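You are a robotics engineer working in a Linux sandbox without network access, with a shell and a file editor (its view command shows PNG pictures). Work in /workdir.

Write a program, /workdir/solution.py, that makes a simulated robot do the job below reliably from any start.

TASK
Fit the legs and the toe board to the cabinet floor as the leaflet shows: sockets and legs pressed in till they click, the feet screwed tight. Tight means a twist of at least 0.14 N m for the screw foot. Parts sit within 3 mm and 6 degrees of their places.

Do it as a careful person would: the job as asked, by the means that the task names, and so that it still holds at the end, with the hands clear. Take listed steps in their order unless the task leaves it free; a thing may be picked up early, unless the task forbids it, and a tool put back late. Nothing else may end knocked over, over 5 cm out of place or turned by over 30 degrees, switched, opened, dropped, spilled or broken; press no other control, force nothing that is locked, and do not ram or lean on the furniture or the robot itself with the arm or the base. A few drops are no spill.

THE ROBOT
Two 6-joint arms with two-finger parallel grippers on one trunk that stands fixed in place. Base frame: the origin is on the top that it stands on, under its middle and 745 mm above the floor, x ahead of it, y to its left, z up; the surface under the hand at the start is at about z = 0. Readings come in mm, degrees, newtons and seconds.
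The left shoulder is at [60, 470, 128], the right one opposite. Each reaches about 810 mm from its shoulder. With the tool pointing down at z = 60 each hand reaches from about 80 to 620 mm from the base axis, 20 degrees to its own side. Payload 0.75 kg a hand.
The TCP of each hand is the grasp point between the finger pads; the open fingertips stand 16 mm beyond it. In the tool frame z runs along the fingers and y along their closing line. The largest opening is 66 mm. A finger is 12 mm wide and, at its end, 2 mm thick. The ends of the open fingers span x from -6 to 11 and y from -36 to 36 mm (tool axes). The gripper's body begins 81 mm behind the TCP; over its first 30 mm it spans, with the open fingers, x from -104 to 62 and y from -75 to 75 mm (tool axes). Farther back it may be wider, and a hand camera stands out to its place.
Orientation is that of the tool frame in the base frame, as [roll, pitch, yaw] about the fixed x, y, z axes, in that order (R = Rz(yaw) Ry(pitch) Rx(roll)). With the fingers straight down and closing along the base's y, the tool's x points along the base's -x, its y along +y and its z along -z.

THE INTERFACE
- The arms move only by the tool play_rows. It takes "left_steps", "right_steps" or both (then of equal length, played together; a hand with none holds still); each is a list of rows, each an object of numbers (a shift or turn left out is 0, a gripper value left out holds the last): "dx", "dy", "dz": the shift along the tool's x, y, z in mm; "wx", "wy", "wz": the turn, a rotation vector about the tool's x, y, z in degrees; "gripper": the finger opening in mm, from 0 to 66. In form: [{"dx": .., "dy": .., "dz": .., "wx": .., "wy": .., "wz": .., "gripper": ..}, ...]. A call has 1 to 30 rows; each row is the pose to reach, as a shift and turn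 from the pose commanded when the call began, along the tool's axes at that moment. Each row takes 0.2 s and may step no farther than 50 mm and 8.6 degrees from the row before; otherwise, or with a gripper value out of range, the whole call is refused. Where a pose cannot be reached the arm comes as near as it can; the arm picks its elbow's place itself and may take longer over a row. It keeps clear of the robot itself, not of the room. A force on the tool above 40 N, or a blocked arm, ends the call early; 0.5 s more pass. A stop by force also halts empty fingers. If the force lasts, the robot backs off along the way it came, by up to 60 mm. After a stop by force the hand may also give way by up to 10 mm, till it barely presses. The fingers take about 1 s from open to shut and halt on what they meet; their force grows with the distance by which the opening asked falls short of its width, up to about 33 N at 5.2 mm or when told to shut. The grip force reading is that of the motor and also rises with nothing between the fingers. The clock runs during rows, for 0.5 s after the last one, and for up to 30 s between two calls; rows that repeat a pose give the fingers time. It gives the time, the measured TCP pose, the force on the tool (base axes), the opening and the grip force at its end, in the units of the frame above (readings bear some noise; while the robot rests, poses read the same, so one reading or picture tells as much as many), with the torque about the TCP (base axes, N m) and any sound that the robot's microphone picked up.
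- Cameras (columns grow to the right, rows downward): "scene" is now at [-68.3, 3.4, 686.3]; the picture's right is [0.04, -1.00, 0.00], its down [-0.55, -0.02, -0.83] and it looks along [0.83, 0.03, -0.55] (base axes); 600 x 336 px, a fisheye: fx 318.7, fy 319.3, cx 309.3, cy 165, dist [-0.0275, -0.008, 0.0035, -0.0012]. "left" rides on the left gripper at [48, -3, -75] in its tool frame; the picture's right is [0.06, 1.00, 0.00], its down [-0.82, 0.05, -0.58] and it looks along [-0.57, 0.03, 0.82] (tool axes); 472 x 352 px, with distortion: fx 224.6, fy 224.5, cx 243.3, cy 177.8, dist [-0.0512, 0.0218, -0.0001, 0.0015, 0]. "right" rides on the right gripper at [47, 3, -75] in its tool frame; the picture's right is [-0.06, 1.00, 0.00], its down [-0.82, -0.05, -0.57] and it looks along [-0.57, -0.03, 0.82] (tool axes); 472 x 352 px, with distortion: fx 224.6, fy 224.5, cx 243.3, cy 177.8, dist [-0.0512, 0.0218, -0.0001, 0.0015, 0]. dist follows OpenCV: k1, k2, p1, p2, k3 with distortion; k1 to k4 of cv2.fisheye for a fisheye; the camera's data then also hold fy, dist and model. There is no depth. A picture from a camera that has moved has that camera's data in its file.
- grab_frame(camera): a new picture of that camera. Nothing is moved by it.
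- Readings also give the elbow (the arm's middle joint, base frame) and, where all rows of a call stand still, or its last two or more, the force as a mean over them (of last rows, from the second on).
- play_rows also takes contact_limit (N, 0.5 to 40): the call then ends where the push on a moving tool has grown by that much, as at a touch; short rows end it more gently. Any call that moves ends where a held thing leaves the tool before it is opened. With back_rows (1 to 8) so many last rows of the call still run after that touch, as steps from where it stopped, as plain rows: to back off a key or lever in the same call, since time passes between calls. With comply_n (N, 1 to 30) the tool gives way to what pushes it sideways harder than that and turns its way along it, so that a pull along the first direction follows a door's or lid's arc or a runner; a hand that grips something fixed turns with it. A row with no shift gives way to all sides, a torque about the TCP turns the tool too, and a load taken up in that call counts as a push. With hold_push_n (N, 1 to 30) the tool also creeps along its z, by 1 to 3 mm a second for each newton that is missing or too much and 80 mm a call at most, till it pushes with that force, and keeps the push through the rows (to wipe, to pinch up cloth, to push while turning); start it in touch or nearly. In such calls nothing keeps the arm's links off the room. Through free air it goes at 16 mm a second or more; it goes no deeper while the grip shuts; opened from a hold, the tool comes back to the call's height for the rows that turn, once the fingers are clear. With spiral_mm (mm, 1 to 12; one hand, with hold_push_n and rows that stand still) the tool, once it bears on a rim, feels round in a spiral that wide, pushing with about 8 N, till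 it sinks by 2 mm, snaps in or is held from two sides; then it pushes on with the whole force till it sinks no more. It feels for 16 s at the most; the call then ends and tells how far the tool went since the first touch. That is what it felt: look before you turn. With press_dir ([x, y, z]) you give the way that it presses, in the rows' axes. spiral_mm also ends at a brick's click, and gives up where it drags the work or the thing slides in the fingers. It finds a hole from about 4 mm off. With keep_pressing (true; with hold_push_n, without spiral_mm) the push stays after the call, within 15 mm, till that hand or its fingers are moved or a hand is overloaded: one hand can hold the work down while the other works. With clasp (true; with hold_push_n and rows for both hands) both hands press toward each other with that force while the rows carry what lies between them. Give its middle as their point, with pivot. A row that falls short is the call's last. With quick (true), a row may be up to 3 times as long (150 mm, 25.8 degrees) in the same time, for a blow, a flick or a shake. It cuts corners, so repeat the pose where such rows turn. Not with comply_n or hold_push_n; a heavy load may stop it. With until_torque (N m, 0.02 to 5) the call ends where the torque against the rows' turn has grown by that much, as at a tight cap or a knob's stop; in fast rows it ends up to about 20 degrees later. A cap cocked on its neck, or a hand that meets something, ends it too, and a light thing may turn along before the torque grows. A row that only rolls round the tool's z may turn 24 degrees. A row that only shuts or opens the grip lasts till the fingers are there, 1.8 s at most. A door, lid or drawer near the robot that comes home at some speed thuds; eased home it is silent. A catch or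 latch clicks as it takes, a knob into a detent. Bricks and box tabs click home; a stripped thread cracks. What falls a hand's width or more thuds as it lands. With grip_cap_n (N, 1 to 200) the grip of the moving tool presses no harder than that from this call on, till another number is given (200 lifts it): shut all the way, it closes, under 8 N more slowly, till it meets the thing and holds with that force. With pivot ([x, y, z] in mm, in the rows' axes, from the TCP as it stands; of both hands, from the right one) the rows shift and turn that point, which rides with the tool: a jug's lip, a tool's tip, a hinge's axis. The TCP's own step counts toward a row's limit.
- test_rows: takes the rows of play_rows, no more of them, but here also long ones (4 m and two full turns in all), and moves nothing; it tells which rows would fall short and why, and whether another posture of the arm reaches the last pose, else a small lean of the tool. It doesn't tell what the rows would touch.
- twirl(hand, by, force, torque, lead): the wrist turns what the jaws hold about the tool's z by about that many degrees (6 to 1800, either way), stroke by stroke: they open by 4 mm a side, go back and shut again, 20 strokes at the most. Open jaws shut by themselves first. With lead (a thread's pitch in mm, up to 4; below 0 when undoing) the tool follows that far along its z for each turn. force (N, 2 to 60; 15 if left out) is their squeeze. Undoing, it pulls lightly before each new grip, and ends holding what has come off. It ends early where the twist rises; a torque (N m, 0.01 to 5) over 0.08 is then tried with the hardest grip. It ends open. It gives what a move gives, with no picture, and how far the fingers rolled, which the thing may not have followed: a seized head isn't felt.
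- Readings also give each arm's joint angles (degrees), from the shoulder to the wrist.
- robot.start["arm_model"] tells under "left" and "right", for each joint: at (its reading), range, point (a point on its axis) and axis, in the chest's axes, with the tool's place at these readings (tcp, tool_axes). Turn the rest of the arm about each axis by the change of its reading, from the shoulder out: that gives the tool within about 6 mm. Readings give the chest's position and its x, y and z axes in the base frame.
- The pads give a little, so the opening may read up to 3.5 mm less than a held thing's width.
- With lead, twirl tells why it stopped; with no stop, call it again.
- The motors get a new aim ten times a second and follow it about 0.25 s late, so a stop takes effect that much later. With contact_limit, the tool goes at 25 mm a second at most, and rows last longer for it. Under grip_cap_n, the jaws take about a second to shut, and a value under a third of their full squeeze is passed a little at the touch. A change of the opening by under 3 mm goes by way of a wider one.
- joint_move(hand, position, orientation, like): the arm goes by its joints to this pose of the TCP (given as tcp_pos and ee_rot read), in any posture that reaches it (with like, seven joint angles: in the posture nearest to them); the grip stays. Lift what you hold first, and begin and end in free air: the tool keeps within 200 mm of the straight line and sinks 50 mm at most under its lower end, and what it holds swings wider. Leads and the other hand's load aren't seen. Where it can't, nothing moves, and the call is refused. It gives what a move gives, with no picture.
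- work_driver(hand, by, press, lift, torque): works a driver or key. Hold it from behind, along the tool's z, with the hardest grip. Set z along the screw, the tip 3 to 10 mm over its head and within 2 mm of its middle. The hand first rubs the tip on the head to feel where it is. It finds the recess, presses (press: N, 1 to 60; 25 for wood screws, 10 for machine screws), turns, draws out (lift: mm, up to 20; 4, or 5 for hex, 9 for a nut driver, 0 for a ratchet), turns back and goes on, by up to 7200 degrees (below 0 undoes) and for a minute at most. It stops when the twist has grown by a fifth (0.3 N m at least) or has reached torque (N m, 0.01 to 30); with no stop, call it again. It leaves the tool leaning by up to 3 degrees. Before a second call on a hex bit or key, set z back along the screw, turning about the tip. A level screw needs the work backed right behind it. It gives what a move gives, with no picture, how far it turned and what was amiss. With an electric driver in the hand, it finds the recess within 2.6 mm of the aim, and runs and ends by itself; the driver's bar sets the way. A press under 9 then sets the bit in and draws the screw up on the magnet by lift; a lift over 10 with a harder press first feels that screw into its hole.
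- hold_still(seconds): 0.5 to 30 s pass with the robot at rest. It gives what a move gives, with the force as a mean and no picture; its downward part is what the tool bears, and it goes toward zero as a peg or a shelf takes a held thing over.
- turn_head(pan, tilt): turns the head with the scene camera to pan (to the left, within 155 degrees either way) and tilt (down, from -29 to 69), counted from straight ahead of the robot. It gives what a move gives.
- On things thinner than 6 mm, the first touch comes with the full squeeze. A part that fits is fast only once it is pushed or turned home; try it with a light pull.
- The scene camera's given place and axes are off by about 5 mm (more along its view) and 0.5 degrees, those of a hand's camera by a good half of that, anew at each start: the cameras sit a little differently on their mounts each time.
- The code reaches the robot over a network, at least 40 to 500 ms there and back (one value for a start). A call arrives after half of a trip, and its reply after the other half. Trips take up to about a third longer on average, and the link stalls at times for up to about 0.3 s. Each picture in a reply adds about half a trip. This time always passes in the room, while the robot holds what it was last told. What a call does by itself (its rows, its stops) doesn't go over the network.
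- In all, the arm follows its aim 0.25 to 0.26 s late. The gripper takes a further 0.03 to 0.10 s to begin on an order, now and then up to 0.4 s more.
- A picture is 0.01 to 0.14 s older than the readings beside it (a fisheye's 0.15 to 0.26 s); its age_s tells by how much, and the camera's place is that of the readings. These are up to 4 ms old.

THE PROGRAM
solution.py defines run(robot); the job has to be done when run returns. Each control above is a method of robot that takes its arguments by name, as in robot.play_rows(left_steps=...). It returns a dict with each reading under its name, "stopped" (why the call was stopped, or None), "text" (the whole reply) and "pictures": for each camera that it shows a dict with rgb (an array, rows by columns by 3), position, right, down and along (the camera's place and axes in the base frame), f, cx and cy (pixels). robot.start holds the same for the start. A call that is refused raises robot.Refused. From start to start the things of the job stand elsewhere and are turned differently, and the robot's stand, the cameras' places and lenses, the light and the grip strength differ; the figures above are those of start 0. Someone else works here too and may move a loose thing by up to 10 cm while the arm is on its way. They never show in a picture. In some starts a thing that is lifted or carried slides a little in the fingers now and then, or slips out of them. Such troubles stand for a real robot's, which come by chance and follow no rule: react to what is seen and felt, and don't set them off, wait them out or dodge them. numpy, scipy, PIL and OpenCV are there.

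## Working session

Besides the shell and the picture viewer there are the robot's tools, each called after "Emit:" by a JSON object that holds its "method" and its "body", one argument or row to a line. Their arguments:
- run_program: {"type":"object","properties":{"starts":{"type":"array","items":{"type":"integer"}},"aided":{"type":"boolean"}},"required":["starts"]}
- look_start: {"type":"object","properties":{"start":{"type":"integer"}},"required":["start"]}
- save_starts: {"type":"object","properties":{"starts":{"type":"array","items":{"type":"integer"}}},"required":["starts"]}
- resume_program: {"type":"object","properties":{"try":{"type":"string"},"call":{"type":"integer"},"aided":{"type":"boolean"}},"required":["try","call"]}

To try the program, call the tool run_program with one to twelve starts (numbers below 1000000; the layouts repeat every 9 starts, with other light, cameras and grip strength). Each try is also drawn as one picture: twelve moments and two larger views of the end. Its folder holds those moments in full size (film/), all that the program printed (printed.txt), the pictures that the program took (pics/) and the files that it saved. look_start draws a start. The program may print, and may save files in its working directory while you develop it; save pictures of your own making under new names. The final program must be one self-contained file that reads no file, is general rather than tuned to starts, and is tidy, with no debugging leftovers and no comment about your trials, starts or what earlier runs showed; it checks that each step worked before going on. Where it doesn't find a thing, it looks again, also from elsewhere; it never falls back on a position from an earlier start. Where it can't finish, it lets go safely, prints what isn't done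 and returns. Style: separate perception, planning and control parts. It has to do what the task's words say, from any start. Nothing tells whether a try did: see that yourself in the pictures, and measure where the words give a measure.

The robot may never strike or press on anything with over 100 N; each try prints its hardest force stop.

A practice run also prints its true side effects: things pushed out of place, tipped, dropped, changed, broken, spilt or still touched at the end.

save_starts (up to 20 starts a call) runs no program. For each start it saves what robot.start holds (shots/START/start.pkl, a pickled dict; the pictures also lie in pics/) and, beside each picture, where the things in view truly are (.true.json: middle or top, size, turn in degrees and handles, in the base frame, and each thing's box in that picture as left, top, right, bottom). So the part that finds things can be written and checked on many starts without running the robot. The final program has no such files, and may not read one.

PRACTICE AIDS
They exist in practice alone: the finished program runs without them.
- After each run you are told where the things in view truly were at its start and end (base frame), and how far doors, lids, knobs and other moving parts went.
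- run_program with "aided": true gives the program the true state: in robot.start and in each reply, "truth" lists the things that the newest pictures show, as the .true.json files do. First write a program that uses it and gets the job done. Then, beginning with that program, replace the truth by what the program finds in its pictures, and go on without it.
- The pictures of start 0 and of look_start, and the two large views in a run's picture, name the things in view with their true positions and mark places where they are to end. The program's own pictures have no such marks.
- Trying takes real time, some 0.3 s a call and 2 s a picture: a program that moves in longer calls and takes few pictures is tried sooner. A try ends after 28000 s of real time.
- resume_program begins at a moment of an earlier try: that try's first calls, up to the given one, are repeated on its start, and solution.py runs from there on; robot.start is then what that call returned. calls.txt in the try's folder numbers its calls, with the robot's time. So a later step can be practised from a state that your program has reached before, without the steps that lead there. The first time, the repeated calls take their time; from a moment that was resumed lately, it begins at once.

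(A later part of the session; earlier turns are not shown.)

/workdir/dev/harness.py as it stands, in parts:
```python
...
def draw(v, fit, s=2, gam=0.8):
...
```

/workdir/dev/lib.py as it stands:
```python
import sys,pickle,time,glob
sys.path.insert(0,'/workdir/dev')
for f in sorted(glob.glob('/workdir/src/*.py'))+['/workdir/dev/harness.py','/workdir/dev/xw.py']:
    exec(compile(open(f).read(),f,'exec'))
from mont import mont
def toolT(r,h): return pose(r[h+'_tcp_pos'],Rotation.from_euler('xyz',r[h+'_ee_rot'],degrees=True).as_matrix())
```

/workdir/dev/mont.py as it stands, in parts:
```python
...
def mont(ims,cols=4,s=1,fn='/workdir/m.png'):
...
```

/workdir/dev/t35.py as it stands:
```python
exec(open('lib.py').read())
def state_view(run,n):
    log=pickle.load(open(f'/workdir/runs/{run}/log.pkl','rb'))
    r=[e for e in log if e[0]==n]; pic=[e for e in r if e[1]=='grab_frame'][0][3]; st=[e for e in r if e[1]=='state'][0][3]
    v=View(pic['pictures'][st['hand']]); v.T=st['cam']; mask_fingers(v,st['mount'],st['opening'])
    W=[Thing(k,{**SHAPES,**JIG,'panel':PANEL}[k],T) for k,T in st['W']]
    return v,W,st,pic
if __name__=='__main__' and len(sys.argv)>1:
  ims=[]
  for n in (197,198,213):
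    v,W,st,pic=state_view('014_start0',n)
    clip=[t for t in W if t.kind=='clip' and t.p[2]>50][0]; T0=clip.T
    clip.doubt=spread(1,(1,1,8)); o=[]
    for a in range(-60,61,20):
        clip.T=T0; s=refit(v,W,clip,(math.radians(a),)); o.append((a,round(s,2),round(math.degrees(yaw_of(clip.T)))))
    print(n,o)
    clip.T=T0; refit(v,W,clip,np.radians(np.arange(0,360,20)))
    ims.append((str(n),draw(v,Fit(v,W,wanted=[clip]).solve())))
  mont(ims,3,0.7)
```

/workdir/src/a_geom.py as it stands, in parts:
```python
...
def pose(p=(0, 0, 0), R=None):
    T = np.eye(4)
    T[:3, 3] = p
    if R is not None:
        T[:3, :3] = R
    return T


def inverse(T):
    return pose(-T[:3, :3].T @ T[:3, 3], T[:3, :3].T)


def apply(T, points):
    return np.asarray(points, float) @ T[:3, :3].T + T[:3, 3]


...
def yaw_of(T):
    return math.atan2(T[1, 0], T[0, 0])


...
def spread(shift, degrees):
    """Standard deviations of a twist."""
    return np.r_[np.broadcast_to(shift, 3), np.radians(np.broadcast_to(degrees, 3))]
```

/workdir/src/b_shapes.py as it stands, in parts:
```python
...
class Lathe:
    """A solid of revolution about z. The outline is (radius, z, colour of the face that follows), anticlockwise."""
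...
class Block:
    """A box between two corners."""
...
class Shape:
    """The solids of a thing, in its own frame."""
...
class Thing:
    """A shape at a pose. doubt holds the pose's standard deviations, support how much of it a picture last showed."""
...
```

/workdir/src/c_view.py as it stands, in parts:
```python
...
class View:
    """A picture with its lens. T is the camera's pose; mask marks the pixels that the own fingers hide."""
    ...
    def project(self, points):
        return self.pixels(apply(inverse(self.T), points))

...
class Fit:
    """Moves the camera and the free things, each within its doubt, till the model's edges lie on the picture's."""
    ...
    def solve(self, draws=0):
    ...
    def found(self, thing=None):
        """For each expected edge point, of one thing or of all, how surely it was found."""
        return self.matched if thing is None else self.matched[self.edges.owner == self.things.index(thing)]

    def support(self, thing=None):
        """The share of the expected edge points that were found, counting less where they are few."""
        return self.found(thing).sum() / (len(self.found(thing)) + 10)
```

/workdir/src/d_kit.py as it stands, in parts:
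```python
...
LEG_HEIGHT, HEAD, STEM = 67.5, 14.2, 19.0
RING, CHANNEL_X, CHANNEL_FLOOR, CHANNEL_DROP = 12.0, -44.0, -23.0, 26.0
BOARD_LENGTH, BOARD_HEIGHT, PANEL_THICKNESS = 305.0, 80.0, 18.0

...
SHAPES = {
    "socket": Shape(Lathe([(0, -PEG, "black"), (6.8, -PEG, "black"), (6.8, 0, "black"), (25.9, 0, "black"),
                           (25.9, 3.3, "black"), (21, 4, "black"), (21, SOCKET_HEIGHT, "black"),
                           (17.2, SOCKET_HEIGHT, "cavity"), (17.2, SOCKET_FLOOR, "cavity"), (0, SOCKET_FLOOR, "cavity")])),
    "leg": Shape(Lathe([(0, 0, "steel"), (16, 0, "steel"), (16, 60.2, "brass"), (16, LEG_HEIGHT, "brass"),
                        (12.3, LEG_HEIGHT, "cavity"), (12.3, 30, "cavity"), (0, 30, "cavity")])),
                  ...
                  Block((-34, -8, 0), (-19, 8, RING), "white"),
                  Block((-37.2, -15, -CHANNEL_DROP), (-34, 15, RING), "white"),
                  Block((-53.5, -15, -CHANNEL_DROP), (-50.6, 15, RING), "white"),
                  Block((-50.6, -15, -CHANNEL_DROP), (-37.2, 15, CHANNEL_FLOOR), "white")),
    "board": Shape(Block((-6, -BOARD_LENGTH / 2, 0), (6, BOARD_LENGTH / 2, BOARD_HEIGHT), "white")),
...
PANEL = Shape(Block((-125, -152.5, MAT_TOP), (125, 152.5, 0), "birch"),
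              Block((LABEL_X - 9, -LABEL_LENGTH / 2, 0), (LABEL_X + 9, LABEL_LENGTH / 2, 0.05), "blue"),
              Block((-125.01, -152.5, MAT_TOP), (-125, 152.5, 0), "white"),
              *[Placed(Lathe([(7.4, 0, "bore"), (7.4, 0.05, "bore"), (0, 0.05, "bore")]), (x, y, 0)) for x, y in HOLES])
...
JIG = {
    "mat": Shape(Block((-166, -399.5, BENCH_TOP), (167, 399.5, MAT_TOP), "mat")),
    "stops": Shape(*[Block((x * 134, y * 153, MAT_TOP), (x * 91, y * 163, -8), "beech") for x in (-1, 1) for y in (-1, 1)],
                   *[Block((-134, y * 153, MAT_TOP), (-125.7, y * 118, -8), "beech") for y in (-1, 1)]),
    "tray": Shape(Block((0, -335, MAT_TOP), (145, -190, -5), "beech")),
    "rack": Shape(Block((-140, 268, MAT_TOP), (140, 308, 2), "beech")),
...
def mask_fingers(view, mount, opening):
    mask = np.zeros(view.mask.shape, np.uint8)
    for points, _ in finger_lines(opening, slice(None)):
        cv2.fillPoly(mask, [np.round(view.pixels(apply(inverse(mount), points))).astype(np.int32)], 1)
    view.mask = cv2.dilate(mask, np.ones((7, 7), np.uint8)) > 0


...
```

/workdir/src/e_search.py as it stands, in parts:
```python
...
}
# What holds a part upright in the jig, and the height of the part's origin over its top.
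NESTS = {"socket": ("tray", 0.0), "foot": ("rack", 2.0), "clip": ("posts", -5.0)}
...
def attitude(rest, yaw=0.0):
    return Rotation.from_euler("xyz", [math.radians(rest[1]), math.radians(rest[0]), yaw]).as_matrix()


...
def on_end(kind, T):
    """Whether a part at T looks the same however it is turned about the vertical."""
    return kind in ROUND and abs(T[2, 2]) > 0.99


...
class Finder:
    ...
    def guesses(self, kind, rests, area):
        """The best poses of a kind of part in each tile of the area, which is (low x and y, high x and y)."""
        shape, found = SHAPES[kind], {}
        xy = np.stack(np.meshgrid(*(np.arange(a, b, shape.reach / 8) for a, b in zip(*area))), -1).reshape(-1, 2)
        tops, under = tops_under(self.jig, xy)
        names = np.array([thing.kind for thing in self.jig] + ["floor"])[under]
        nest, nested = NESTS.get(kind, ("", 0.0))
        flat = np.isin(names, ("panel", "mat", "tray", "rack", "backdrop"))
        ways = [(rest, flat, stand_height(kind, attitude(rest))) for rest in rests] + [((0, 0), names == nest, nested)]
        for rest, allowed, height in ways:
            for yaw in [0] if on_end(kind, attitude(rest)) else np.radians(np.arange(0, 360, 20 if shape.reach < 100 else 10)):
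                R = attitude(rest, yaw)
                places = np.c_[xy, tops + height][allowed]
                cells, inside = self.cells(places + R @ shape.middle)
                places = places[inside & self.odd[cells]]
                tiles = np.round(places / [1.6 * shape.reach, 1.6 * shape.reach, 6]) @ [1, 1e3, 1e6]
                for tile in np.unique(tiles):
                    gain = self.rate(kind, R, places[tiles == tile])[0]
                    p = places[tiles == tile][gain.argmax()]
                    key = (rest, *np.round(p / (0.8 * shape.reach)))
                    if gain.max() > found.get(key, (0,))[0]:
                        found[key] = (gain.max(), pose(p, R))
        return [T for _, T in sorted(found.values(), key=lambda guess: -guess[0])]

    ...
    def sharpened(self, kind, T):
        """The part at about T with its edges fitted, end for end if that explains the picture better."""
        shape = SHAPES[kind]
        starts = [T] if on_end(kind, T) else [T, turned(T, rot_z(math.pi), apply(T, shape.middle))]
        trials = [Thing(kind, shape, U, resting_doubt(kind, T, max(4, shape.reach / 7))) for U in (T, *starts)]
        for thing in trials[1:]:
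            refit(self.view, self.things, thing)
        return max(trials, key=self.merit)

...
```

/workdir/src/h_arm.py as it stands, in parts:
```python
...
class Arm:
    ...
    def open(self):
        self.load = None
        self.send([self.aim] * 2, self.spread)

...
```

```bash
cd /workdir/dev; export OMP_NUM_THREADS=1 OPENBLAS_NUM_THREADS=1; cat > t44.py <<'E'
exec(open('t35.py').read().split("if __name__")[0])
C=[]
for run in ('016_start99','016_start112','016_start123'):
    log=pickle.load(open(f'../runs/{run}/log.pkl','rb'))
    for e in log:
        if e[1]=='state' and e[3]['free'] and e[3]['W'][e[3]['free'][0]][0]=='board':
            st=e[3]; pic=[x for x in log if x[0]==e[0] and x[1]=='grab_frame'][0][3]
            v=View(pic['pictures'][st['hand']]); v.T=st['cam']; mask_fingers(v,st['mount'],st['opening'])
            tr=[t for t in pic['truth'] if 'board' in t['name']][0]
            g='holder' if tr['centre'][1]>400 else 'held' if tr['centre'][2]>100 else 'regard' if st['opening']>60 else 'top'
            if run!='016_start112' or e[0]<240: C.append((g,v,st,np.array(tr['centre'])))
def ev(tag,shape):
    R={}
    for g,v,st,tr in C:
        W=[Thing(k,shape if k=='board' else {**SHAPES,**JIG,'panel':PANEL}[k],T) for k,T in st['W']]; b=W[st['free'][0]]; B=pose((520,70,30))@inverse(W[0].T)
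        b.doubt=spread((1.5,3,1.5),1.5)
        f=Fit(v,W,free=[b],wanted=[b]).solve(500); R.setdefault(g,[]).append(np.r_[apply(B,b.middle)-tr,f.support(b)])
    print(tag,' | '.join(f"{g} {len(r)} {np.mean(r,0)} sd {np.std(r,0)[1]:.2f}" for g,r in sorted(R.items())),flush=True)
for L,H,t in ((305,80,6),(302,80,6),(300,80,6),(300,80,6.3),(302,80,6.3),(300,81,6),(300,81,6.3),(300,80,6.6)):
    ev(f'{L} {H} {t}',Shape(Block((-t,-L/2,0),(t,L/2,H),'white')))
E
python3 t44.py
```

```text
305 80 6 held 12 [ 0.19  1.49 -1.54  0.75] sd 1.51 | holder 3 [-1.53 -0.26 -0.39  0.88] sd 0.18 | regard 9 [-0.47  0.73 -1.72  0.85] sd 0.54 | top 18 [-0.35  0.99 -0.92  0.87] sd 1.17
302 80 6 held 12 [ 0.2   1.49 -1.55  0.75] sd 1.49 | holder 3 [-1.52 -0.26 -0.36  0.88] sd 0.18 | regard 9 [-1.04  0.69 -0.84  0.86] sd 0.52 | top 18 [-0.35  0.92 -0.86  0.87] sd 1.13
300 80 6 held 12 [ 0.19  1.49 -1.54  0.74] sd 1.49 | holder 3 [-1.52 -0.27 -0.39  0.88] sd 0.18 | regard 9 [-1.47  0.63 -0.2   0.86] sd 0.50 | top 18 [-0.35  0.87 -0.82  0.87] sd 1.10
300 80 6.3 held 12 [ 0.73  1.59 -3.42  0.72] sd 1.50 | holder 3 [-1.49 -0.27 -2.08  0.88] sd 0.18 | regard 9 [-0.96  0.63 -0.81  0.85] sd 0.51 | top 18 [-0.34  0.64 -2.49  0.86] sd 1.12
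302 80 6.3 held 12 [ 0.73  1.58 -3.4   0.72] sd 1.50 | holder 3 [-1.49 -0.27 -2.08  0.87] sd 0.18 | regard 9 [-0.58  0.62 -1.37  0.86] sd 0.49 | top 18 [-0.34  0.67 -2.52  0.86] sd 1.08
300 81 6 held 12 [ 0.23  1.54 -1.75  0.73] sd 1.50 | holder 3 [-1.59 -0.29 -0.44  0.88] sd 0.20 | regard 9 [-1.56  0.55 -0.17  0.87] sd 0.51 | top 18 [-0.37  0.96 -0.91  0.87] sd 1.13
300 81 6.3 held 12 [ 0.74  1.62 -3.53  0.71] sd 1.51 | holder 3 [-1.37 -0.34 -1.43  0.78] sd 0.18 | regard 9 [-1.12  0.51 -0.66  0.86] sd 0.49 | top 18 [-0.38  0.66 -2.19  0.83] sd 1.09
300 80 6.6 held 12 [ 0.75  1.14 -3.31  0.53] sd 1.67 | holder 3 [-1.26 -0.36 -0.41  0.44] sd 0.64 | regard 9 [-0.5   0.63 -1.28  0.85] sd 0.60 | top 18 [-0.51  0.41 -1.36  0.58] sd 1.14
```

```bash
cd /workdir/dev; export OMP_NUM_THREADS=1 OPENBLAS_NUM_THREADS=1; cat > t45.py <<'E'
exec(open('t35.py').read().split("if __name__")[0])
C=[]
for run in ('016_start99','016_start112','016_start123','016_start156','016_start190','016_start205'):
    log=pickle.load(open(f'../runs/{run}/log.pkl','rb'))
    for e in log:
        if e[1]=='state' and e[3]['free'] and e[3]['W'][e[3]['free'][0]][0]=='clip':
            st=e[3]; pic=[x for x in log if x[0]==e[0] and x[1]=='grab_frame'][0][3]
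            v=View(pic['pictures'][st['hand']]); v.T=st['cam']; mask_fingers(v,st['mount'],st['opening'])
            W=st['W']; B=pose((520,70,30))@inverse(W[0][1]); m=apply(B@W[st['free'][0]][1],SHAPES['clip'].middle)
            tr=min([t for t in pic['truth'] if 'clip' in t['name']],key=lambda t:np.linalg.norm(m-t['centre']))
            g='post' if tr['centre'][1]<-100 and tr['centre'][2]<35 else 'held' if st['opening']<50 else 'fitted' if abs(tr['centre'][2]-49)<2 and tr['tilt']<5 else 'loose'
            if run!='016_start112' or e[0]<240: C.append((g,v,st,tr,run[9:]+' '+str(e[0])))
def ev(tag,shape,show=None):
    R={}; ims=[]
    for g,v,st,tr,name in C:
        W=[Thing(k,shape if k=='clip' else {**SHAPES,**JIG,'panel':PANEL}[k],T) for k,T in st['W']]; b=W[st['free'][0]]; B=pose((520,70,30))@inverse(W[0].T)
        b.doubt=spread(1.5,2)
        f=Fit(v,W,free=[b],wanted=[b]).solve(); dy=(math.degrees(yaw_of(B@b.T))+90-tr['yaw']+90)%180-90
        R.setdefault(g,[]).append(np.r_[apply(B@b.T,SHAPES['clip'].middle)-tr['centre'],dy,f.support(b),len(f.found(b))])
        if show and name in show:
            uv=v.project(b.middle); im=draw(v,f,4); u,w=(int((v.width-uv[0])*4),int((v.height-uv[1])*4)); im=np.pad(im,((400,400),(400,400),(0,0)))
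            ims.append((f'{name} {g} {f.support(b):.2f}',im[w+400-330:w+400+330,u+400-330:u+400+330]))
    print(tag,' | '.join(f"{g} {len(r)} {np.mean(r,0)}" for g,r in sorted(R.items())),flush=True)
    if show: mont(ims,3,1)
if len(sys.argv)>1: exec(sys.argv[1])
E
python3 t45.py "print([(c[0][0],c[4]) for c in C]); ev('now',SHAPES['clip'],[c[4] for c in C][0:6])"
```

```text
[('p', '99 124'), ('h', '99 130'), ('l', '99 136'), ('l', '99 139'), ('h', '99 145'), ('f', '99 154'), ('p', '99 157'), ('h', '99 163'), ('f', '99 172'), ('f', '99 174'), ('f', '99 176'), ('p', '112 124'), ('h', '112 130'), ('l', '112 136'), ('l', '112 139'), ('h', '112 144'), ('f', '112 153'), ('p', '112 156'), ('h', '112 162'), ('f', '112 172'), ('f', '112 205'), ('f', '112 207'), ('p', '123 137'), ('h', '123 143'), ('l', '123 149'), ('l', '123 152'), ('h', '123 158'), ('f', '123 167'), ('f', '123 176'), ('f', '123 185'), ('p', '123 188'), ('h', '123 194'), ('f', '123 204'), ('f', '123 239'), ('f', '123 241'), ('f', '123 243'), ('f', '123 245'), ('f', '123 247'), ('p', '156 69'), ('p', '156 144'), ('h', '156 150'), ('f', '156 160'), ('p', '190 71'), ('h', '190 77'), ('f', '190 86'), ('l', '190 180'), ('l', '190 182'), ('l', '190 184'), ('l', '190 186'), ('l', '190 195'), ('l', '190 197'), ('l', '190 199'), ('l', '190 207'), ('l', '190 209'), ('p', '205 83'), ('h', '205 89'), ('l', '205 95'), ('l', '205 98'), ('h', '205 105'), ('f', '205 114'), ('f', '205 187'), ('f', '205 189'), ('f', '205 191')]
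now fitted 23 [ -0.05  -0.18   0.52  -0.08   0.58 132.78] | held 13 [  0.9    0.07  -0.41  -0.46   0.49 249.69] | loose 17 [  0.34  -0.51  -0.81   2.82   0.51 168.06] | post 10 [  0.54  -0.18   0.23  -0.01   0.84 175.1 ]
```

View /workdir/m.png

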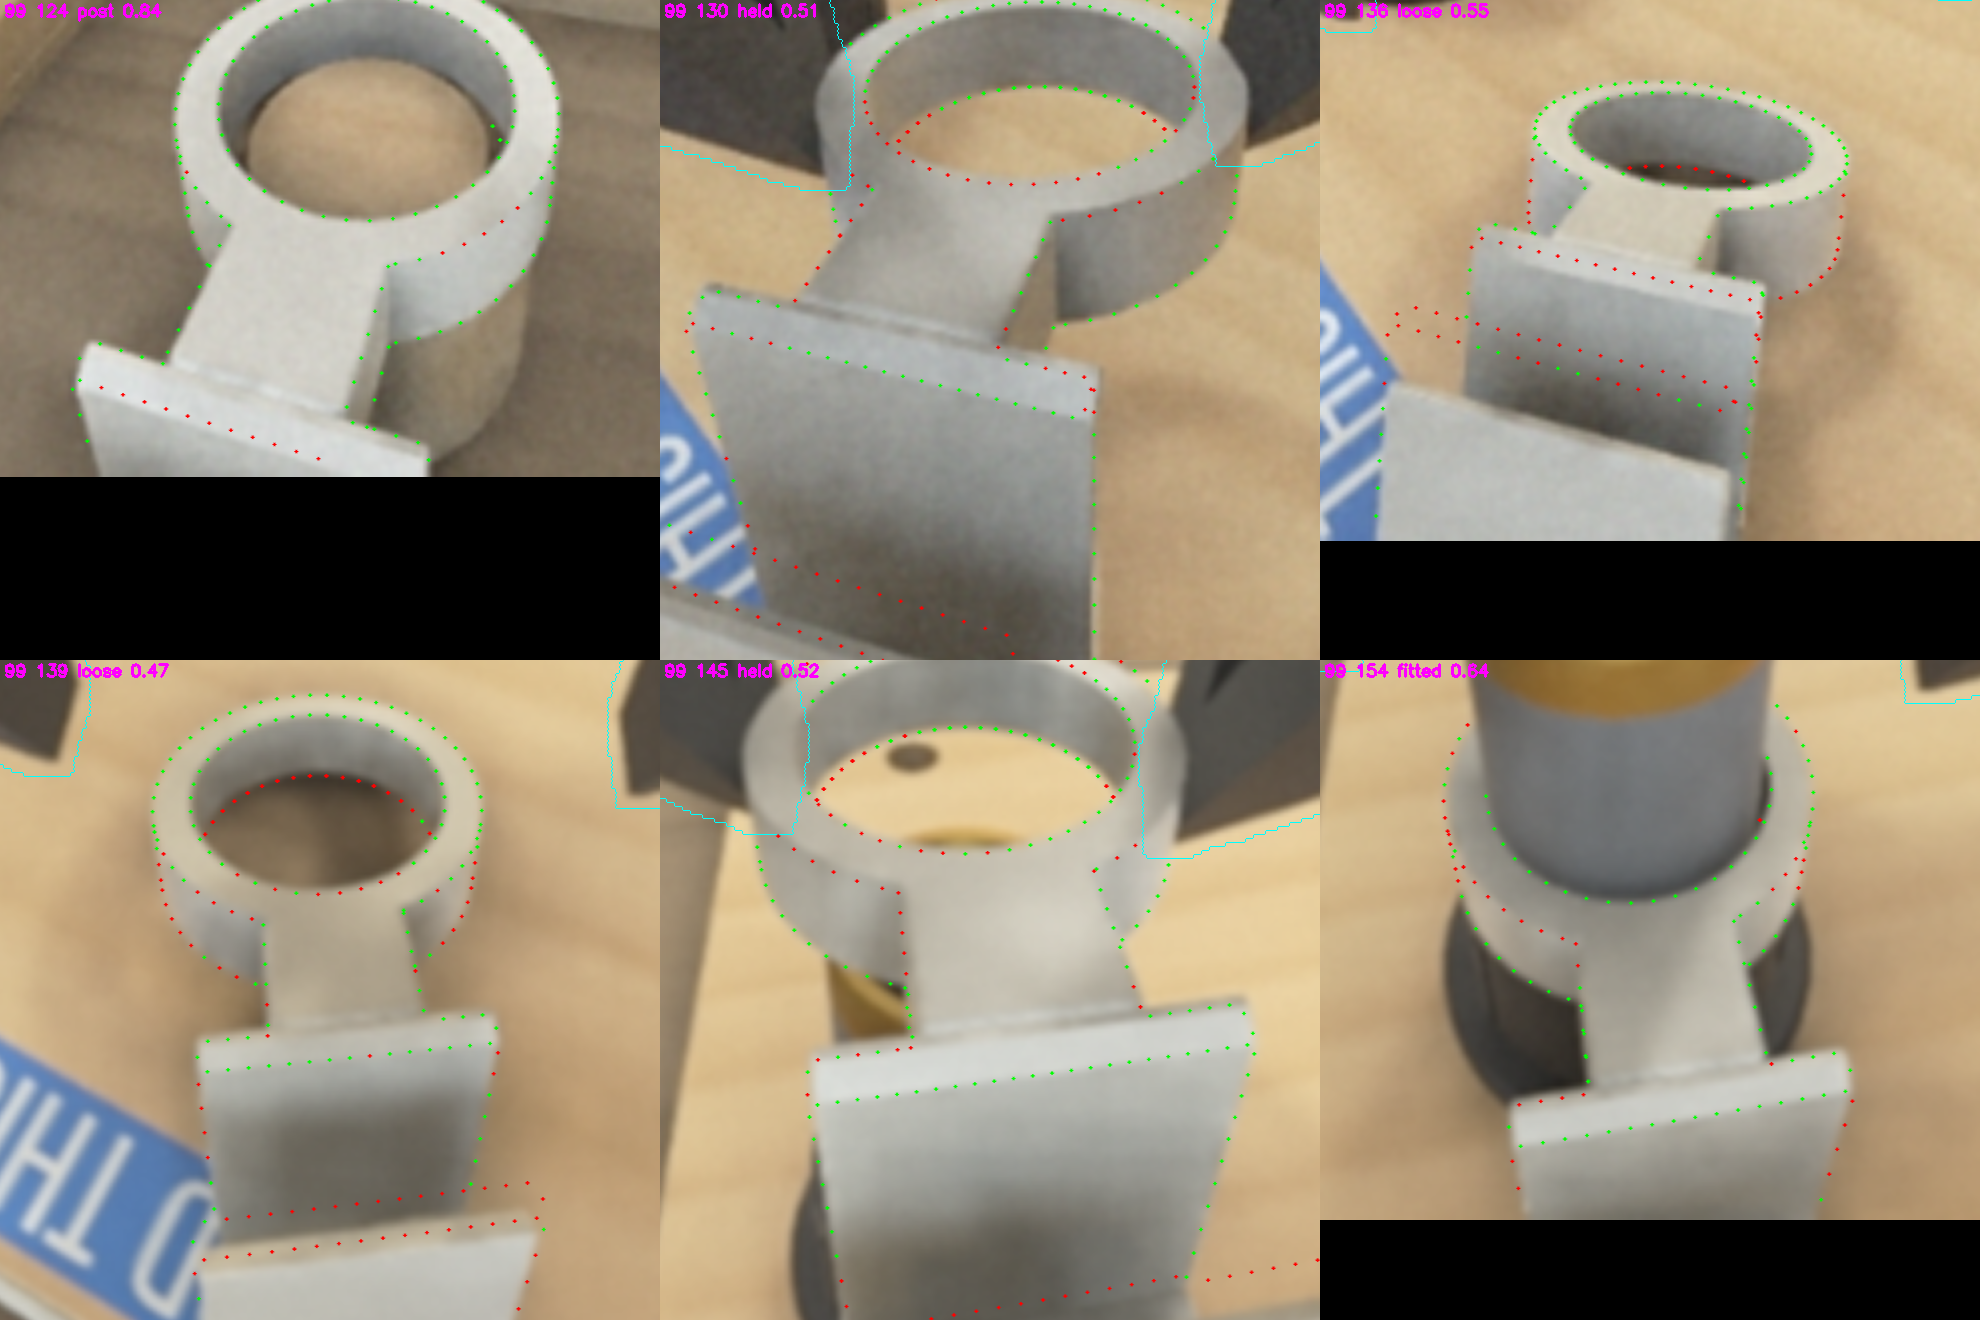

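```bash
cd /workdir/dev; export OMP_NUM_THREADS=1 OPENBLAS_NUM_THREADS=1; cat >> t45.py <<'E'
E
cat > t46.py <<'E'
A=sys_argv=None
import sys; a=sys.argv[1:]; sys.argv=sys.argv[:1]
exec(open('t45.py').read())
def clip(zo=12,xo0=-53.5,xo1=-50.6,xi0=-37.2,xi1=-34,zi=12,w=15,nw=8,ri=16.7,ro=21.5,col='white',drop=26,fl=-23,nz0=0,nz1=12):
    return Shape(Lathe([(ri,0,col),(ro,0,col),(ro,12,col),(ri,12,col),(ri,0,col)]),Block((xi1,-nw,nz0),(-19,nw,nz1),col),Block((xi0,-w,-drop),(xi1,w,zi),col),Block((xo0,-w,-drop),(xo1,w,zo),col),Block((xo1,-w,-drop),(xi0,w,fl),col))
exec(a[0])
E
python3 t46.py "
for zo in (10,8,6,5,4,3,2,0): ev(f'zo {zo}',clip(zo))
"
```

```text
zo 10 fitted 23 [ -0.05  -0.17   0.52  -0.08   0.6  132.17] | held 13 [  0.82   0.11  -0.38  -0.45   0.5  244.46] | loose 17 [  0.35  -0.5   -0.81   2.84   0.51 168.06] | post 10 [  0.56  -0.16   0.19  -0.04   0.84 174.3 ]
zo 8 fitted 23 [ -0.08  -0.14   0.48  -0.13   0.63 128.7 ] | held 13 [  0.78   0.03  -0.33  -0.44   0.51 242.62] | loose 17 [  0.26  -0.52  -0.68   2.83   0.53 167.53] | post 10 [  0.58  -0.16   0.18  -0.04   0.85 173.4 ]
zo 6 fitted 23 [  0.06  -0.18   0.41  -0.07   0.64 127.87] | held 13 [  0.79   0.03  -0.34  -0.52   0.53 239.23] | loose 17 [  0.24  -0.56  -0.71   2.85   0.53 165.88] | post 10 [  0.58  -0.15   0.17  -0.05   0.85 173.  ]
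zo 5 fitted 23 [  0.07  -0.2    0.44  -0.07   0.63 128.04] | held 13 [  0.86   0.11  -0.4   -0.49   0.52 237.69] | loose 17 [  0.25  -0.55  -0.63   2.83   0.55 166.06] | post 10 [  0.56  -0.16   0.19  -0.06   0.84 173.2 ]
zo 4 fitted 23 [  0.07  -0.21   0.44  -0.08   0.62 127.78] | held 13 [  0.85   0.15  -0.39  -0.46   0.52 237.38] | loose 17 [  0.25  -0.51  -0.59   2.89   0.53 165.18] | post 10 [  0.57  -0.16   0.19  -0.05   0.84 173.2 ]
zo 3 fitted 23 [  0.03  -0.21   0.47  -0.07   0.61 127.57] | held 13 [  0.88   0.15  -0.43  -0.5    0.53 235.08] | loose 17 [  0.21  -0.55  -0.62   2.94   0.52 164.12] | post 10 [  0.57  -0.16   0.19  -0.04   0.84 172.7 ]
zo 2 fitted 23 [ -0.    -0.19   0.51  -0.08   0.61 127.  ] | held 13 [  0.84   0.14  -0.4   -0.48   0.52 235.  ] | loose 17 [  0.22  -0.55  -0.63   2.89   0.52 162.06] | post 10 [  0.56  -0.16   0.19  -0.04   0.84 172.6 ]
zo 0 fitted 23 [  0.    -0.19   0.5   -0.09   0.61 126.48] | held 13 [  0.86   0.15  -0.46  -0.5    0.51 237.85] | loose 17 [  0.23  -0.53  -0.64   2.87   0.53 159.76] | post 10 [  0.55  -0.17   0.21  -0.02   0.85 172.  ]
```

```bash
cd /workdir/dev; export OMP_NUM_THREADS=1 OPENBLAS_NUM_THREADS=1; python3 t46.py "ev('zo 6',clip(6),['99 136','99 174','99 176','123 241','205 187','112 205'])"; python3 -c "
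import cv2
im=cv2.imread('/workdir/m.png'); print(im.shape)"
```

```text
zo 6 fitted 23 [  0.06  -0.18   0.41  -0.07   0.64 127.87] | held 13 [  0.79   0.03  -0.34  -0.52   0.53 239.23] | loose 17 [  0.24  -0.56  -0.71   2.85   0.53 165.88] | post 10 [  0.58  -0.15   0.17  -0.05   0.85 173.  ]
(1320, 1980, 3)
```

View /workdir/m.png

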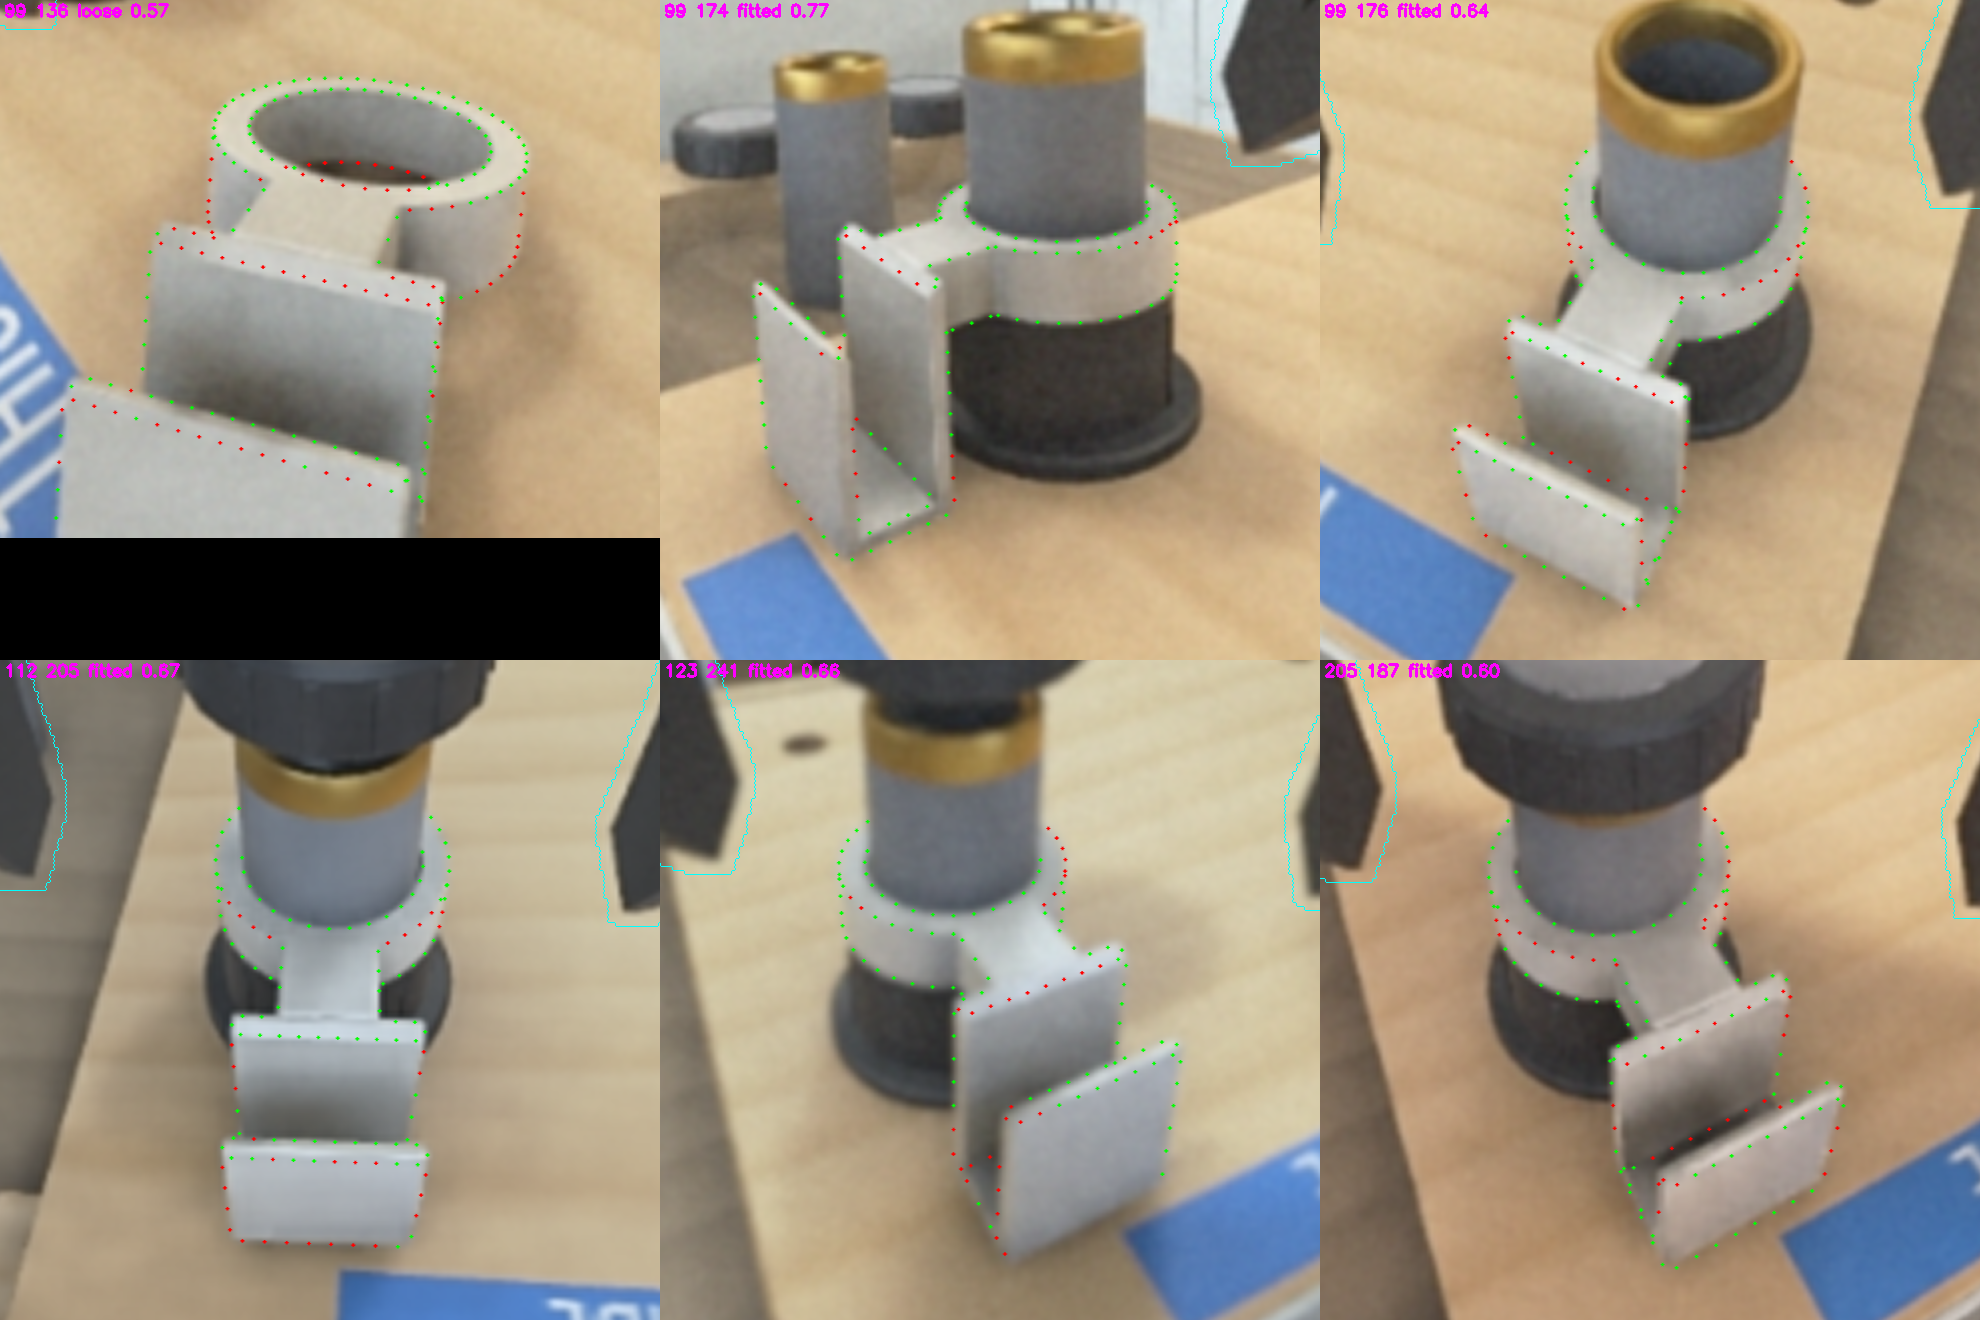

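```bash
cd /workdir/dev; export OMP_NUM_THREADS=1 OPENBLAS_NUM_THREADS=1; (python3 t46.py "
for c in ((212,207,198),(200,196,190),(190,187,182),(180,178,174),(195,195,195),(205,205,205),(180,182,184)):
    COLOURS['w2']=c; ev(f'{c}',clip(6,col='w2'))
" > /tmp/a.txt &
python3 t46.py "
COLOURS['w2']=(195,192,186)
for k in (dict(),dict(xo0=-53,xo1=-50.6),dict(xo0=-53.2,xo1=-50.8),dict(xi0=-37.5),dict(xi0=-37.8,xi1=-34.5),dict(zi=12.6),dict(zi=13),dict(w=15.4),dict(w=14.6),dict(ro=21.2),dict(ro=21.8),dict(ri=16.4),dict(ri=17),dict(drop=25.5),dict(nw=8.4)):
    ev(f'{k}',clip(6,col='w2',**k))
" > /tmp/b.txt; wait); cat /tmp/a.txt /tmp/b.txt | sed 's/  */ /g'
```

```text
(212, 207, 198) fitted 23 [ 0.06 -0.18 0.41 -0.07 0.64 127.87] | held 13 [ 0.79 0.03 -0.34 -0.52 0.53 239.23] | loose 17 [ 0.24 -0.56 -0.71 2.85 0.53 165.88] | post 10 [ 0.58 -0.15 0.17 -0.05 0.85 173. ]
(200, 196, 190) fitted 23 [ 0.09 -0.18 0.39 -0.07 0.64 127.78] | held 13 [ 0.8 0.04 -0.34 -0.57 0.53 239.23] | loose 17 [ 0.19 -0.56 -0.66 2.83 0.53 166.47] | post 10 [ 0.58 -0.16 0.17 -0.04 0.84 173.2 ]
(190, 187, 182) fitted 23 [ 0.1 -0.19 0.37 -0.06 0.63 128. ] | held 13 [ 0.86 0.12 -0.42 -0.6 0.54 239.38] | loose 17 [ 0.18 -0.54 -0.65 2.79 0.52 166.41] | post 10 [ 0.58 -0.16 0.18 -0.04 0.83 173.3 ]
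(180, 178, 174) fitted 23 [ 0.12 -0.2 0.37 -0.07 0.62 127.7 ] | held 13 [ 0.87 0.12 -0.42 -0.53 0.55 239.38] | loose 17 [ 0.18 -0.53 -0.64 2.72 0.5 166. ] | post 10 [ 0.57 -0.18 0.2 -0.01 0.82 173.7 ]
(195, 195, 195) fitted 23 [ 0.09 -0.18 0.39 -0.06 0.63 128.04] | held 13 [ 0.82 0.05 -0.36 -0.57 0.53 239.08] | loose 17 [ 0.18 -0.56 -0.65 2.83 0.53 166.71] | post 10 [ 0.58 -0.16 0.18 -0.03 0.83 173.2 ]
(205, 205, 205) fitted 23 [ 0.06 -0.17 0.41 -0.06 0.64 128.04] | held 13 [ 0.81 0.04 -0.35 -0.52 0.52 239. ] | loose 17 [ 0.23 -0.56 -0.71 2.86 0.53 165.82] | post 10 [ 0.58 -0.15 0.17 -0.05 0.84 173.4 ]
(180, 182, 184) fitted 23 [ 0.1 -0.19 0.37 -0.07 0.63 128. ] | held 13 [ 0.93 0.12 -0.44 -0.55 0.54 239.23] | loose 17 [ 0.18 -0.53 -0.64 2.8 0.5 166.18] | post 10 [ 0.56 -0.18 0.21 0. 0.82 173.6 ]
{} fitted 23 [ 0.09 -0.18 0.39 -0.07 0.63 128.39] | held 13 [ 0.8 0.04 -0.34 -0.56 0.54 239. ] | loose 17 [ 0.19 -0.54 -0.66 2.81 0.53 166.76] | post 10 [ 0.58 -0.16 0.17 -0.05 0.83 173.2 ]
{'xo0': -53, 'xo1': -50.6} fitted 23 [ 0.06 -0.19 0.43 -0.06 0.64 128.43] | held 13 [ 0.75 0.04 -0.31 -0.5 0.54 240.69] | loose 17 [ 0.1 -0.56 -0.57 2.86 0.53 166.53] | post 10 [ 0.56 -0.17 0.2 -0.02 0.83 173.4 ]
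{'xo0': -53.2, 'xo1': -50.8} fitted 23 [ 0.07 -0.19 0.42 -0.05 0.64 128.22] | held 13 [ 0.81 0.01 -0.33 -0.5 0.53 239.92] | loose 17 [ 0.13 -0.57 -0.57 2.84 0.54 166.29] | post 10 [ 0.56 -0.17 0.21 -0.02 0.83 173.2 ]
{'xi0': -37.5} fitted 23 [ 0.13 -0.15 0.29 -0.08 0.64 127.04] | held 13 [ 0.86 0.05 -0.33 -0.47 0.55 239.31] | loose 17 [ 0.27 -0.54 -0.7 2.82 0.53 166.35] | post 10 [ 0.6 -0.14 0.15 0.03 0.84 173. ]
{'xi0': -37.8, 'xi1': -34.5} fitted 23 [ 0.13 -0.15 0.34 -0.13 0.64 126.35] | held 13 [ 0.9 -0.05 -0.31 -0.27 0.55 241.54] | loose 17 [ 0.39 -0.54 -0.78 2.83 0.52 167. ] | post 10 [ 0.68 -0.09 0.09 0.13 0.83 172.4 ]
{'zi': 12.6} fitted 23 [ 0.11 -0.18 0.4 -0.05 0.62 128.61] | held 13 [ 0.86 0.05 -0.46 -0.54 0.53 238.92] | loose 17 [ 0.19 -0.54 -0.73 2.78 0.53 167.47] | post 10 [ 0.59 -0.17 0.13 -0.1 0.83 173.5 ]
{'zi': 13} fitted 23 [ 0.11 -0.18 0.41 -0.06 0.62 128.87] | held 13 [ 0.85 0.01 -0.47 -0.5 0.53 239.31] | loose 17 [ 0.18 -0.52 -0.76 2.73 0.52 168.35] | post 10 [ 0.59 -0.17 0.12 -0.11 0.81 173.9 ]
{'w': 15.4} fitted 23 [ 0.09 -0.14 0.35 -0.1 0.63 128.39] | held 13 [ 1.09 0.12 -0.55 -0.58 0.53 241. ] | loose 17 [ 0.23 -0.58 -0.75 2.84 0.52 167.82] | post 10 [ 0.57 -0.17 0.18 -0.09 0.81 173.9 ]
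{'w': 14.6} fitted 23 [ -0.07 -0.17 0.53 -0.09 0.63 128.65] | held 13 [ 0.68 -0.01 -0.21 -0.47 0.52 237.31] | loose 17 [ 0.12 -0.57 -0.51 2.76 0.53 165.47] | post 10 [ 0.45 -0.14 0.33 -0.1 0.84 173. ]
{'ro': 21.2} fitted 23 [ -0.17 -0.18 0.67 -0.12 0.63 128.22] | held 13 [ 0.7 -0. -0.18 -0.54 0.55 239.15] | loose 17 [ 0.08 -0.59 -0.58 2.76 0.53 166.65] | post 10 [ 0.07 -0.41 0.85 -0. 0.83 173.1 ]
{'ro': 21.8} fitted 23 [ 0.35 -0.19 0.1 -0.05 0.62 126.91] | held 13 [ 0.97 0.14 -0.51 -0.57 0.53 237.23] | loose 17 [ 0.28 -0.51 -0.73 2.83 0.52 166.12] | post 10 [ 1.02 0.06 -0.5 -0.07 0.84 172.2 ]
{'ri': 16.4} fitted 23 [ 0.08 -0.17 0.22 -0.08 0.63 124.22] | held 13 [ 0.83 0.11 -0.32 -0.59 0.53 237.08] | loose 17 [ 0.16 -0.52 -0.63 2.78 0.53 165.06] | post 10 [ 0.6 -0.13 0.15 -0.06 0.84 170. ]
{'ri': 17} fitted 23 [ 0.14 -0.2 0.43 -0.05 0.63 131. ] | held 13 [ 0.92 0.12 -0.56 -0.53 0.55 240.77] | loose 17 [ 0.22 -0.54 -0.73 2.77 0.52 168.88] | post 10 [ 0.67 -0.12 -0.02 -0.06 0.82 176. ]
{'drop': 25.5} fitted 23 [ 0.1 -0.19 0.38 -0.05 0.63 129.78] | held 13 [ 0.84 0.02 -0.35 -0.55 0.54 239.31] | loose 17 [ 0.19 -0.53 -0.67 2.79 0.52 167.24] | post 10 [ 0.58 -0.16 0.18 -0.04 0.83 173.2 ]
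{'nw': 8.4} fitted 23 [ 0.11 -0.18 0.34 -0.07 0.62 127. ] | held 13 [ 0.82 0.06 -0.37 -0.53 0.52 237.46] | loose 17 [ 0.19 -0.55 -0.71 2.74 0.51 165.76] | post 10 [ 0.53 -0.15 0.23 -0.13 0.76 172.3 ]
```

```bash
cd /workdir; cp -r src src_v2; python3 - <<'E'
import re
def sub(f,a,b,n=1):
    s=open(f).read(); assert s.count(a)>=1,(f,a); assert n is None or s.count(a)==n,(f,a,s.count(a)); open(f,'w').write(s.replace(a,b))
f='src/d_kit.py'
sub(f,"RING, CHANNEL_X, CHANNEL_FLOOR, CHANNEL_DROP = 12.0, -44.0, -23.0, 26.0","RING, CHANNEL_X, CHANNEL_FLOOR, CHANNEL_LIP, CHANNEL_DROP = 12.0, -44.0, -23.0, 6.0, 26.0")
sub(f,"BOARD_LENGTH, BOARD_HEIGHT, PANEL_THICKNESS = 305.0,","BOARD_LENGTH, BOARD_HEIGHT, PANEL_THICKNESS = 301.5,")
sub(f,"""                  Block((-37.2, -15, -CHANNEL_DROP), (-34, 15, RING), "white"),
                  Block((-53.5, -15, -CHANNEL_DROP), (-50.6, 15, RING), "white"),
                  Block((-50.6, -15, -CHANNEL_DROP), (-37.2, 15, CHANNEL_FLOOR), "white")),""",
"""                  Block((-37.5, -15, -CHANNEL_DROP), (-34, 15, RING), "white"),
                  Block((-53.1, -15, -CHANNEL_DROP), (-50.6, 15, CHANNEL_LIP), "white"),
                  Block((-50.6, -15, -CHANNEL_DROP), (-37.5, 15, CHANNEL_FLOOR), "white")),""")
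f='src/e_search.py'
sub(f,'''# What holds a part upright''','''# The turns from the jig's axes, in degrees, that are tried for things that are not round. The easel faces the jig.
YAWS = {"board": range(0, 180, 10), "easel": range(-40, 41, 10)}
# What holds a part upright''')
sub(f,'''            for yaw in [0] if on_end(kind, attitude(rest)) else np.radians(np.arange(0, 360, 20 if shape.reach < 100 else 10)):
                R = attitude(rest, yaw)
''','''            for yaw in [0] if on_end(kind, attitude(rest)) else YAWS.get(kind, range(0, 360, 20)):
                R = attitude(rest, yaw_of(self.jig[0].T) + math.radians(yaw))
''')
sub(f,"starts = [T] if on_end(kind, T) else [T, turned","starts = [T] if on_end(kind, T) or kind in YAWS else [T, turned")
E
cd dev; export OMP_NUM_THREADS=1 OPENBLAS_NUM_THREADS=1; (python3 t42.py 016_start{99,112,123,127,137,151} > /tmp/a.txt & python3 t42.py 016_start{156,167,177,188,190,205} > /tmp/b.txt; wait); cat /tmp/a.txt /tmp/b.txt | sed 's/\.0\b//g' | cut -c1-190
```

```text
016_start99 7 25 [(189, 173, 23, 0, 0.84), (57, 174, 192, 0, 0.49)]
016_start99 10 25 [(159, 174, 24, 0, 0.81)]
016_start112 7 61 [(160, 179, 61, -2, 0.8), (94, 181, 138, -2, 0.58)]
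016_start112 10 61 [(152, 179, 61, -2, 0.79), (66, 182, 188, -2, 0.53)]
016_start112 267 61 [(148, 179, 61, -2, 0.78), (85, 181, 133, -2, 0.58)]
016_start112 288 61 [(150, 179, 60, -2, 0.78), (86, 181, 132, -2, 0.58)]
016_start123 7 187 [(118, 180, 185, -2, 0.69), (94, 184, 186, 0, 0.38)]
016_start123 10 187 [(116, 179, 185, -2, 0.68), (58, 142, 279, 10, 0.38)]
016_start123 172 187 [(121, 181, 186, -2, 0.7), (49, 123, 251, 26, 0.09)]
016_start127 7 58 [(170, 176, 57, 3, 0.8), (89, 116, 52, -18, 0.27)]
016_start127 10 58 [(166, 175, 57, 3, 0.79)]
016_start127 45 58 [(167, 175, 57, 3, 0.79)]
016_start127 139 58 [(166, 175, 58, 3, 0.79)]
016_start137 7 20 [(156, 176, 19, -1, 0.8)]
016_start137 10 20 [(138, 176, 20, -1, 0.82), (54, 108, 28, 23, 0.23)]
016_start137 86 20 [(141, 176, 20, -1, 0.83), (43, 80, 71, 30, 0.11)]
016_start137 111 20 [(143, 176, 20, -1, 0.82), (44, 83, 68, 30, 0.1)]
016_start137 198 20 [(143, 176, 20, -1, 0.82), (55, 108, 29, 23, 0.22)]
016_start151 7 137 [(141, 172, 136, 1, 0.74), (120, 170, 218, 1, 0.8)]
016_start151 10 137 [(122, 172, 136, 1, 0.72), (52, 112, 231, 20, 0.19), (38, 120, 119, 34, 0.1)]
016_start151 60 137 [(123, 172, 136, 1, 0.73), (53, 111, 231, 20, 0.22)]
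016_start151 154 137 [(125, 172, 135, 1, 0.73), (54, 111, 228, 20, 0.2)]
016_start156 7 -11 [(191, 175, -12, -1, 0.87)]
016_start156 10 -11 [(166, 175, -12, -1, 0.84)]
016_start156 85 -11 [(165, 175, -12, -1, 0.82)]
016_start156 218 -11 [(167, 175, -12, -1, 0.82)]
016_start156 281 -11 [(166, 175, -12, -1, 0.83)]
016_start167 7 123 [(153, 167, 122, 4, 0.75), (113, 163, 198, 4, 0.64), (89, 128, 119, 28, 0.27)]
016_start167 10 123 [(164, 168, 122, 3, 0.75), (111, 163, 213, 4, 0.55), (49, 120, 106, -34, 0.09)]
016_start167 99 123 [(164, 168, 121, 4, 0.75), (89, 103, 202, 21, 0.29), (48, 119, 106, -35, 0.07)]
016_start167 173 123 [(164, 168, 121, 4, 0.76), (112, 164, 196, 4, 0.58), (49, 120, 106, -34, 0.08)]
016_start177 7 187 [(103, 177, 185, -2, 0.77)]
016_start177 10 187 [(93, 179, 186, -2, 0.78), (18, 112, 244, -28, 0.16)]
016_start177 169 187 [(90, 180, 182, -2, 0.77)]
016_start177 227 187 [(93, 180, 182, -2, 0.77)]
016_start177 264 187 [(90, 180, 181, -2, 0.77), (13, 311, -29, 45, 0.09)]
016_start188 7 172 [(182, 170, 171, 0, 0.72), (88, 107, 212, 18, 0.25)]
016_start188 10 172 [(155, 170, 170, 0, 0.71), (131, 170, 213, 0, 0.58)]
016_start188 70 172 [(166, 163, 150, 2, 0.67)]
016_start188 181 172 [(167, 163, 151, 2, 0.67)]
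016_start188 238 172 [(167, 163, 151, 2, 0.67), (136, 160, 233, 2, 0.6)]
016_start190 7 58 [(81, 175, 57, 3, 0.92), (30, 115, 32, -31, 0.11)]
016_start190 10 58 [(86, 176, 57, 3, 0.8)]
016_start205 7 137 [(151, 173, 136, 1, 0.79), (150, 173, 136, 1, 0.78), (41, 91, 90, -32, 0.11)]
016_start205 10 137 [(132, 172, 136, 1, 0.78), (90, 171, 218, 1, 0.72), (35, 89, 93, -27, 0.1)]
```

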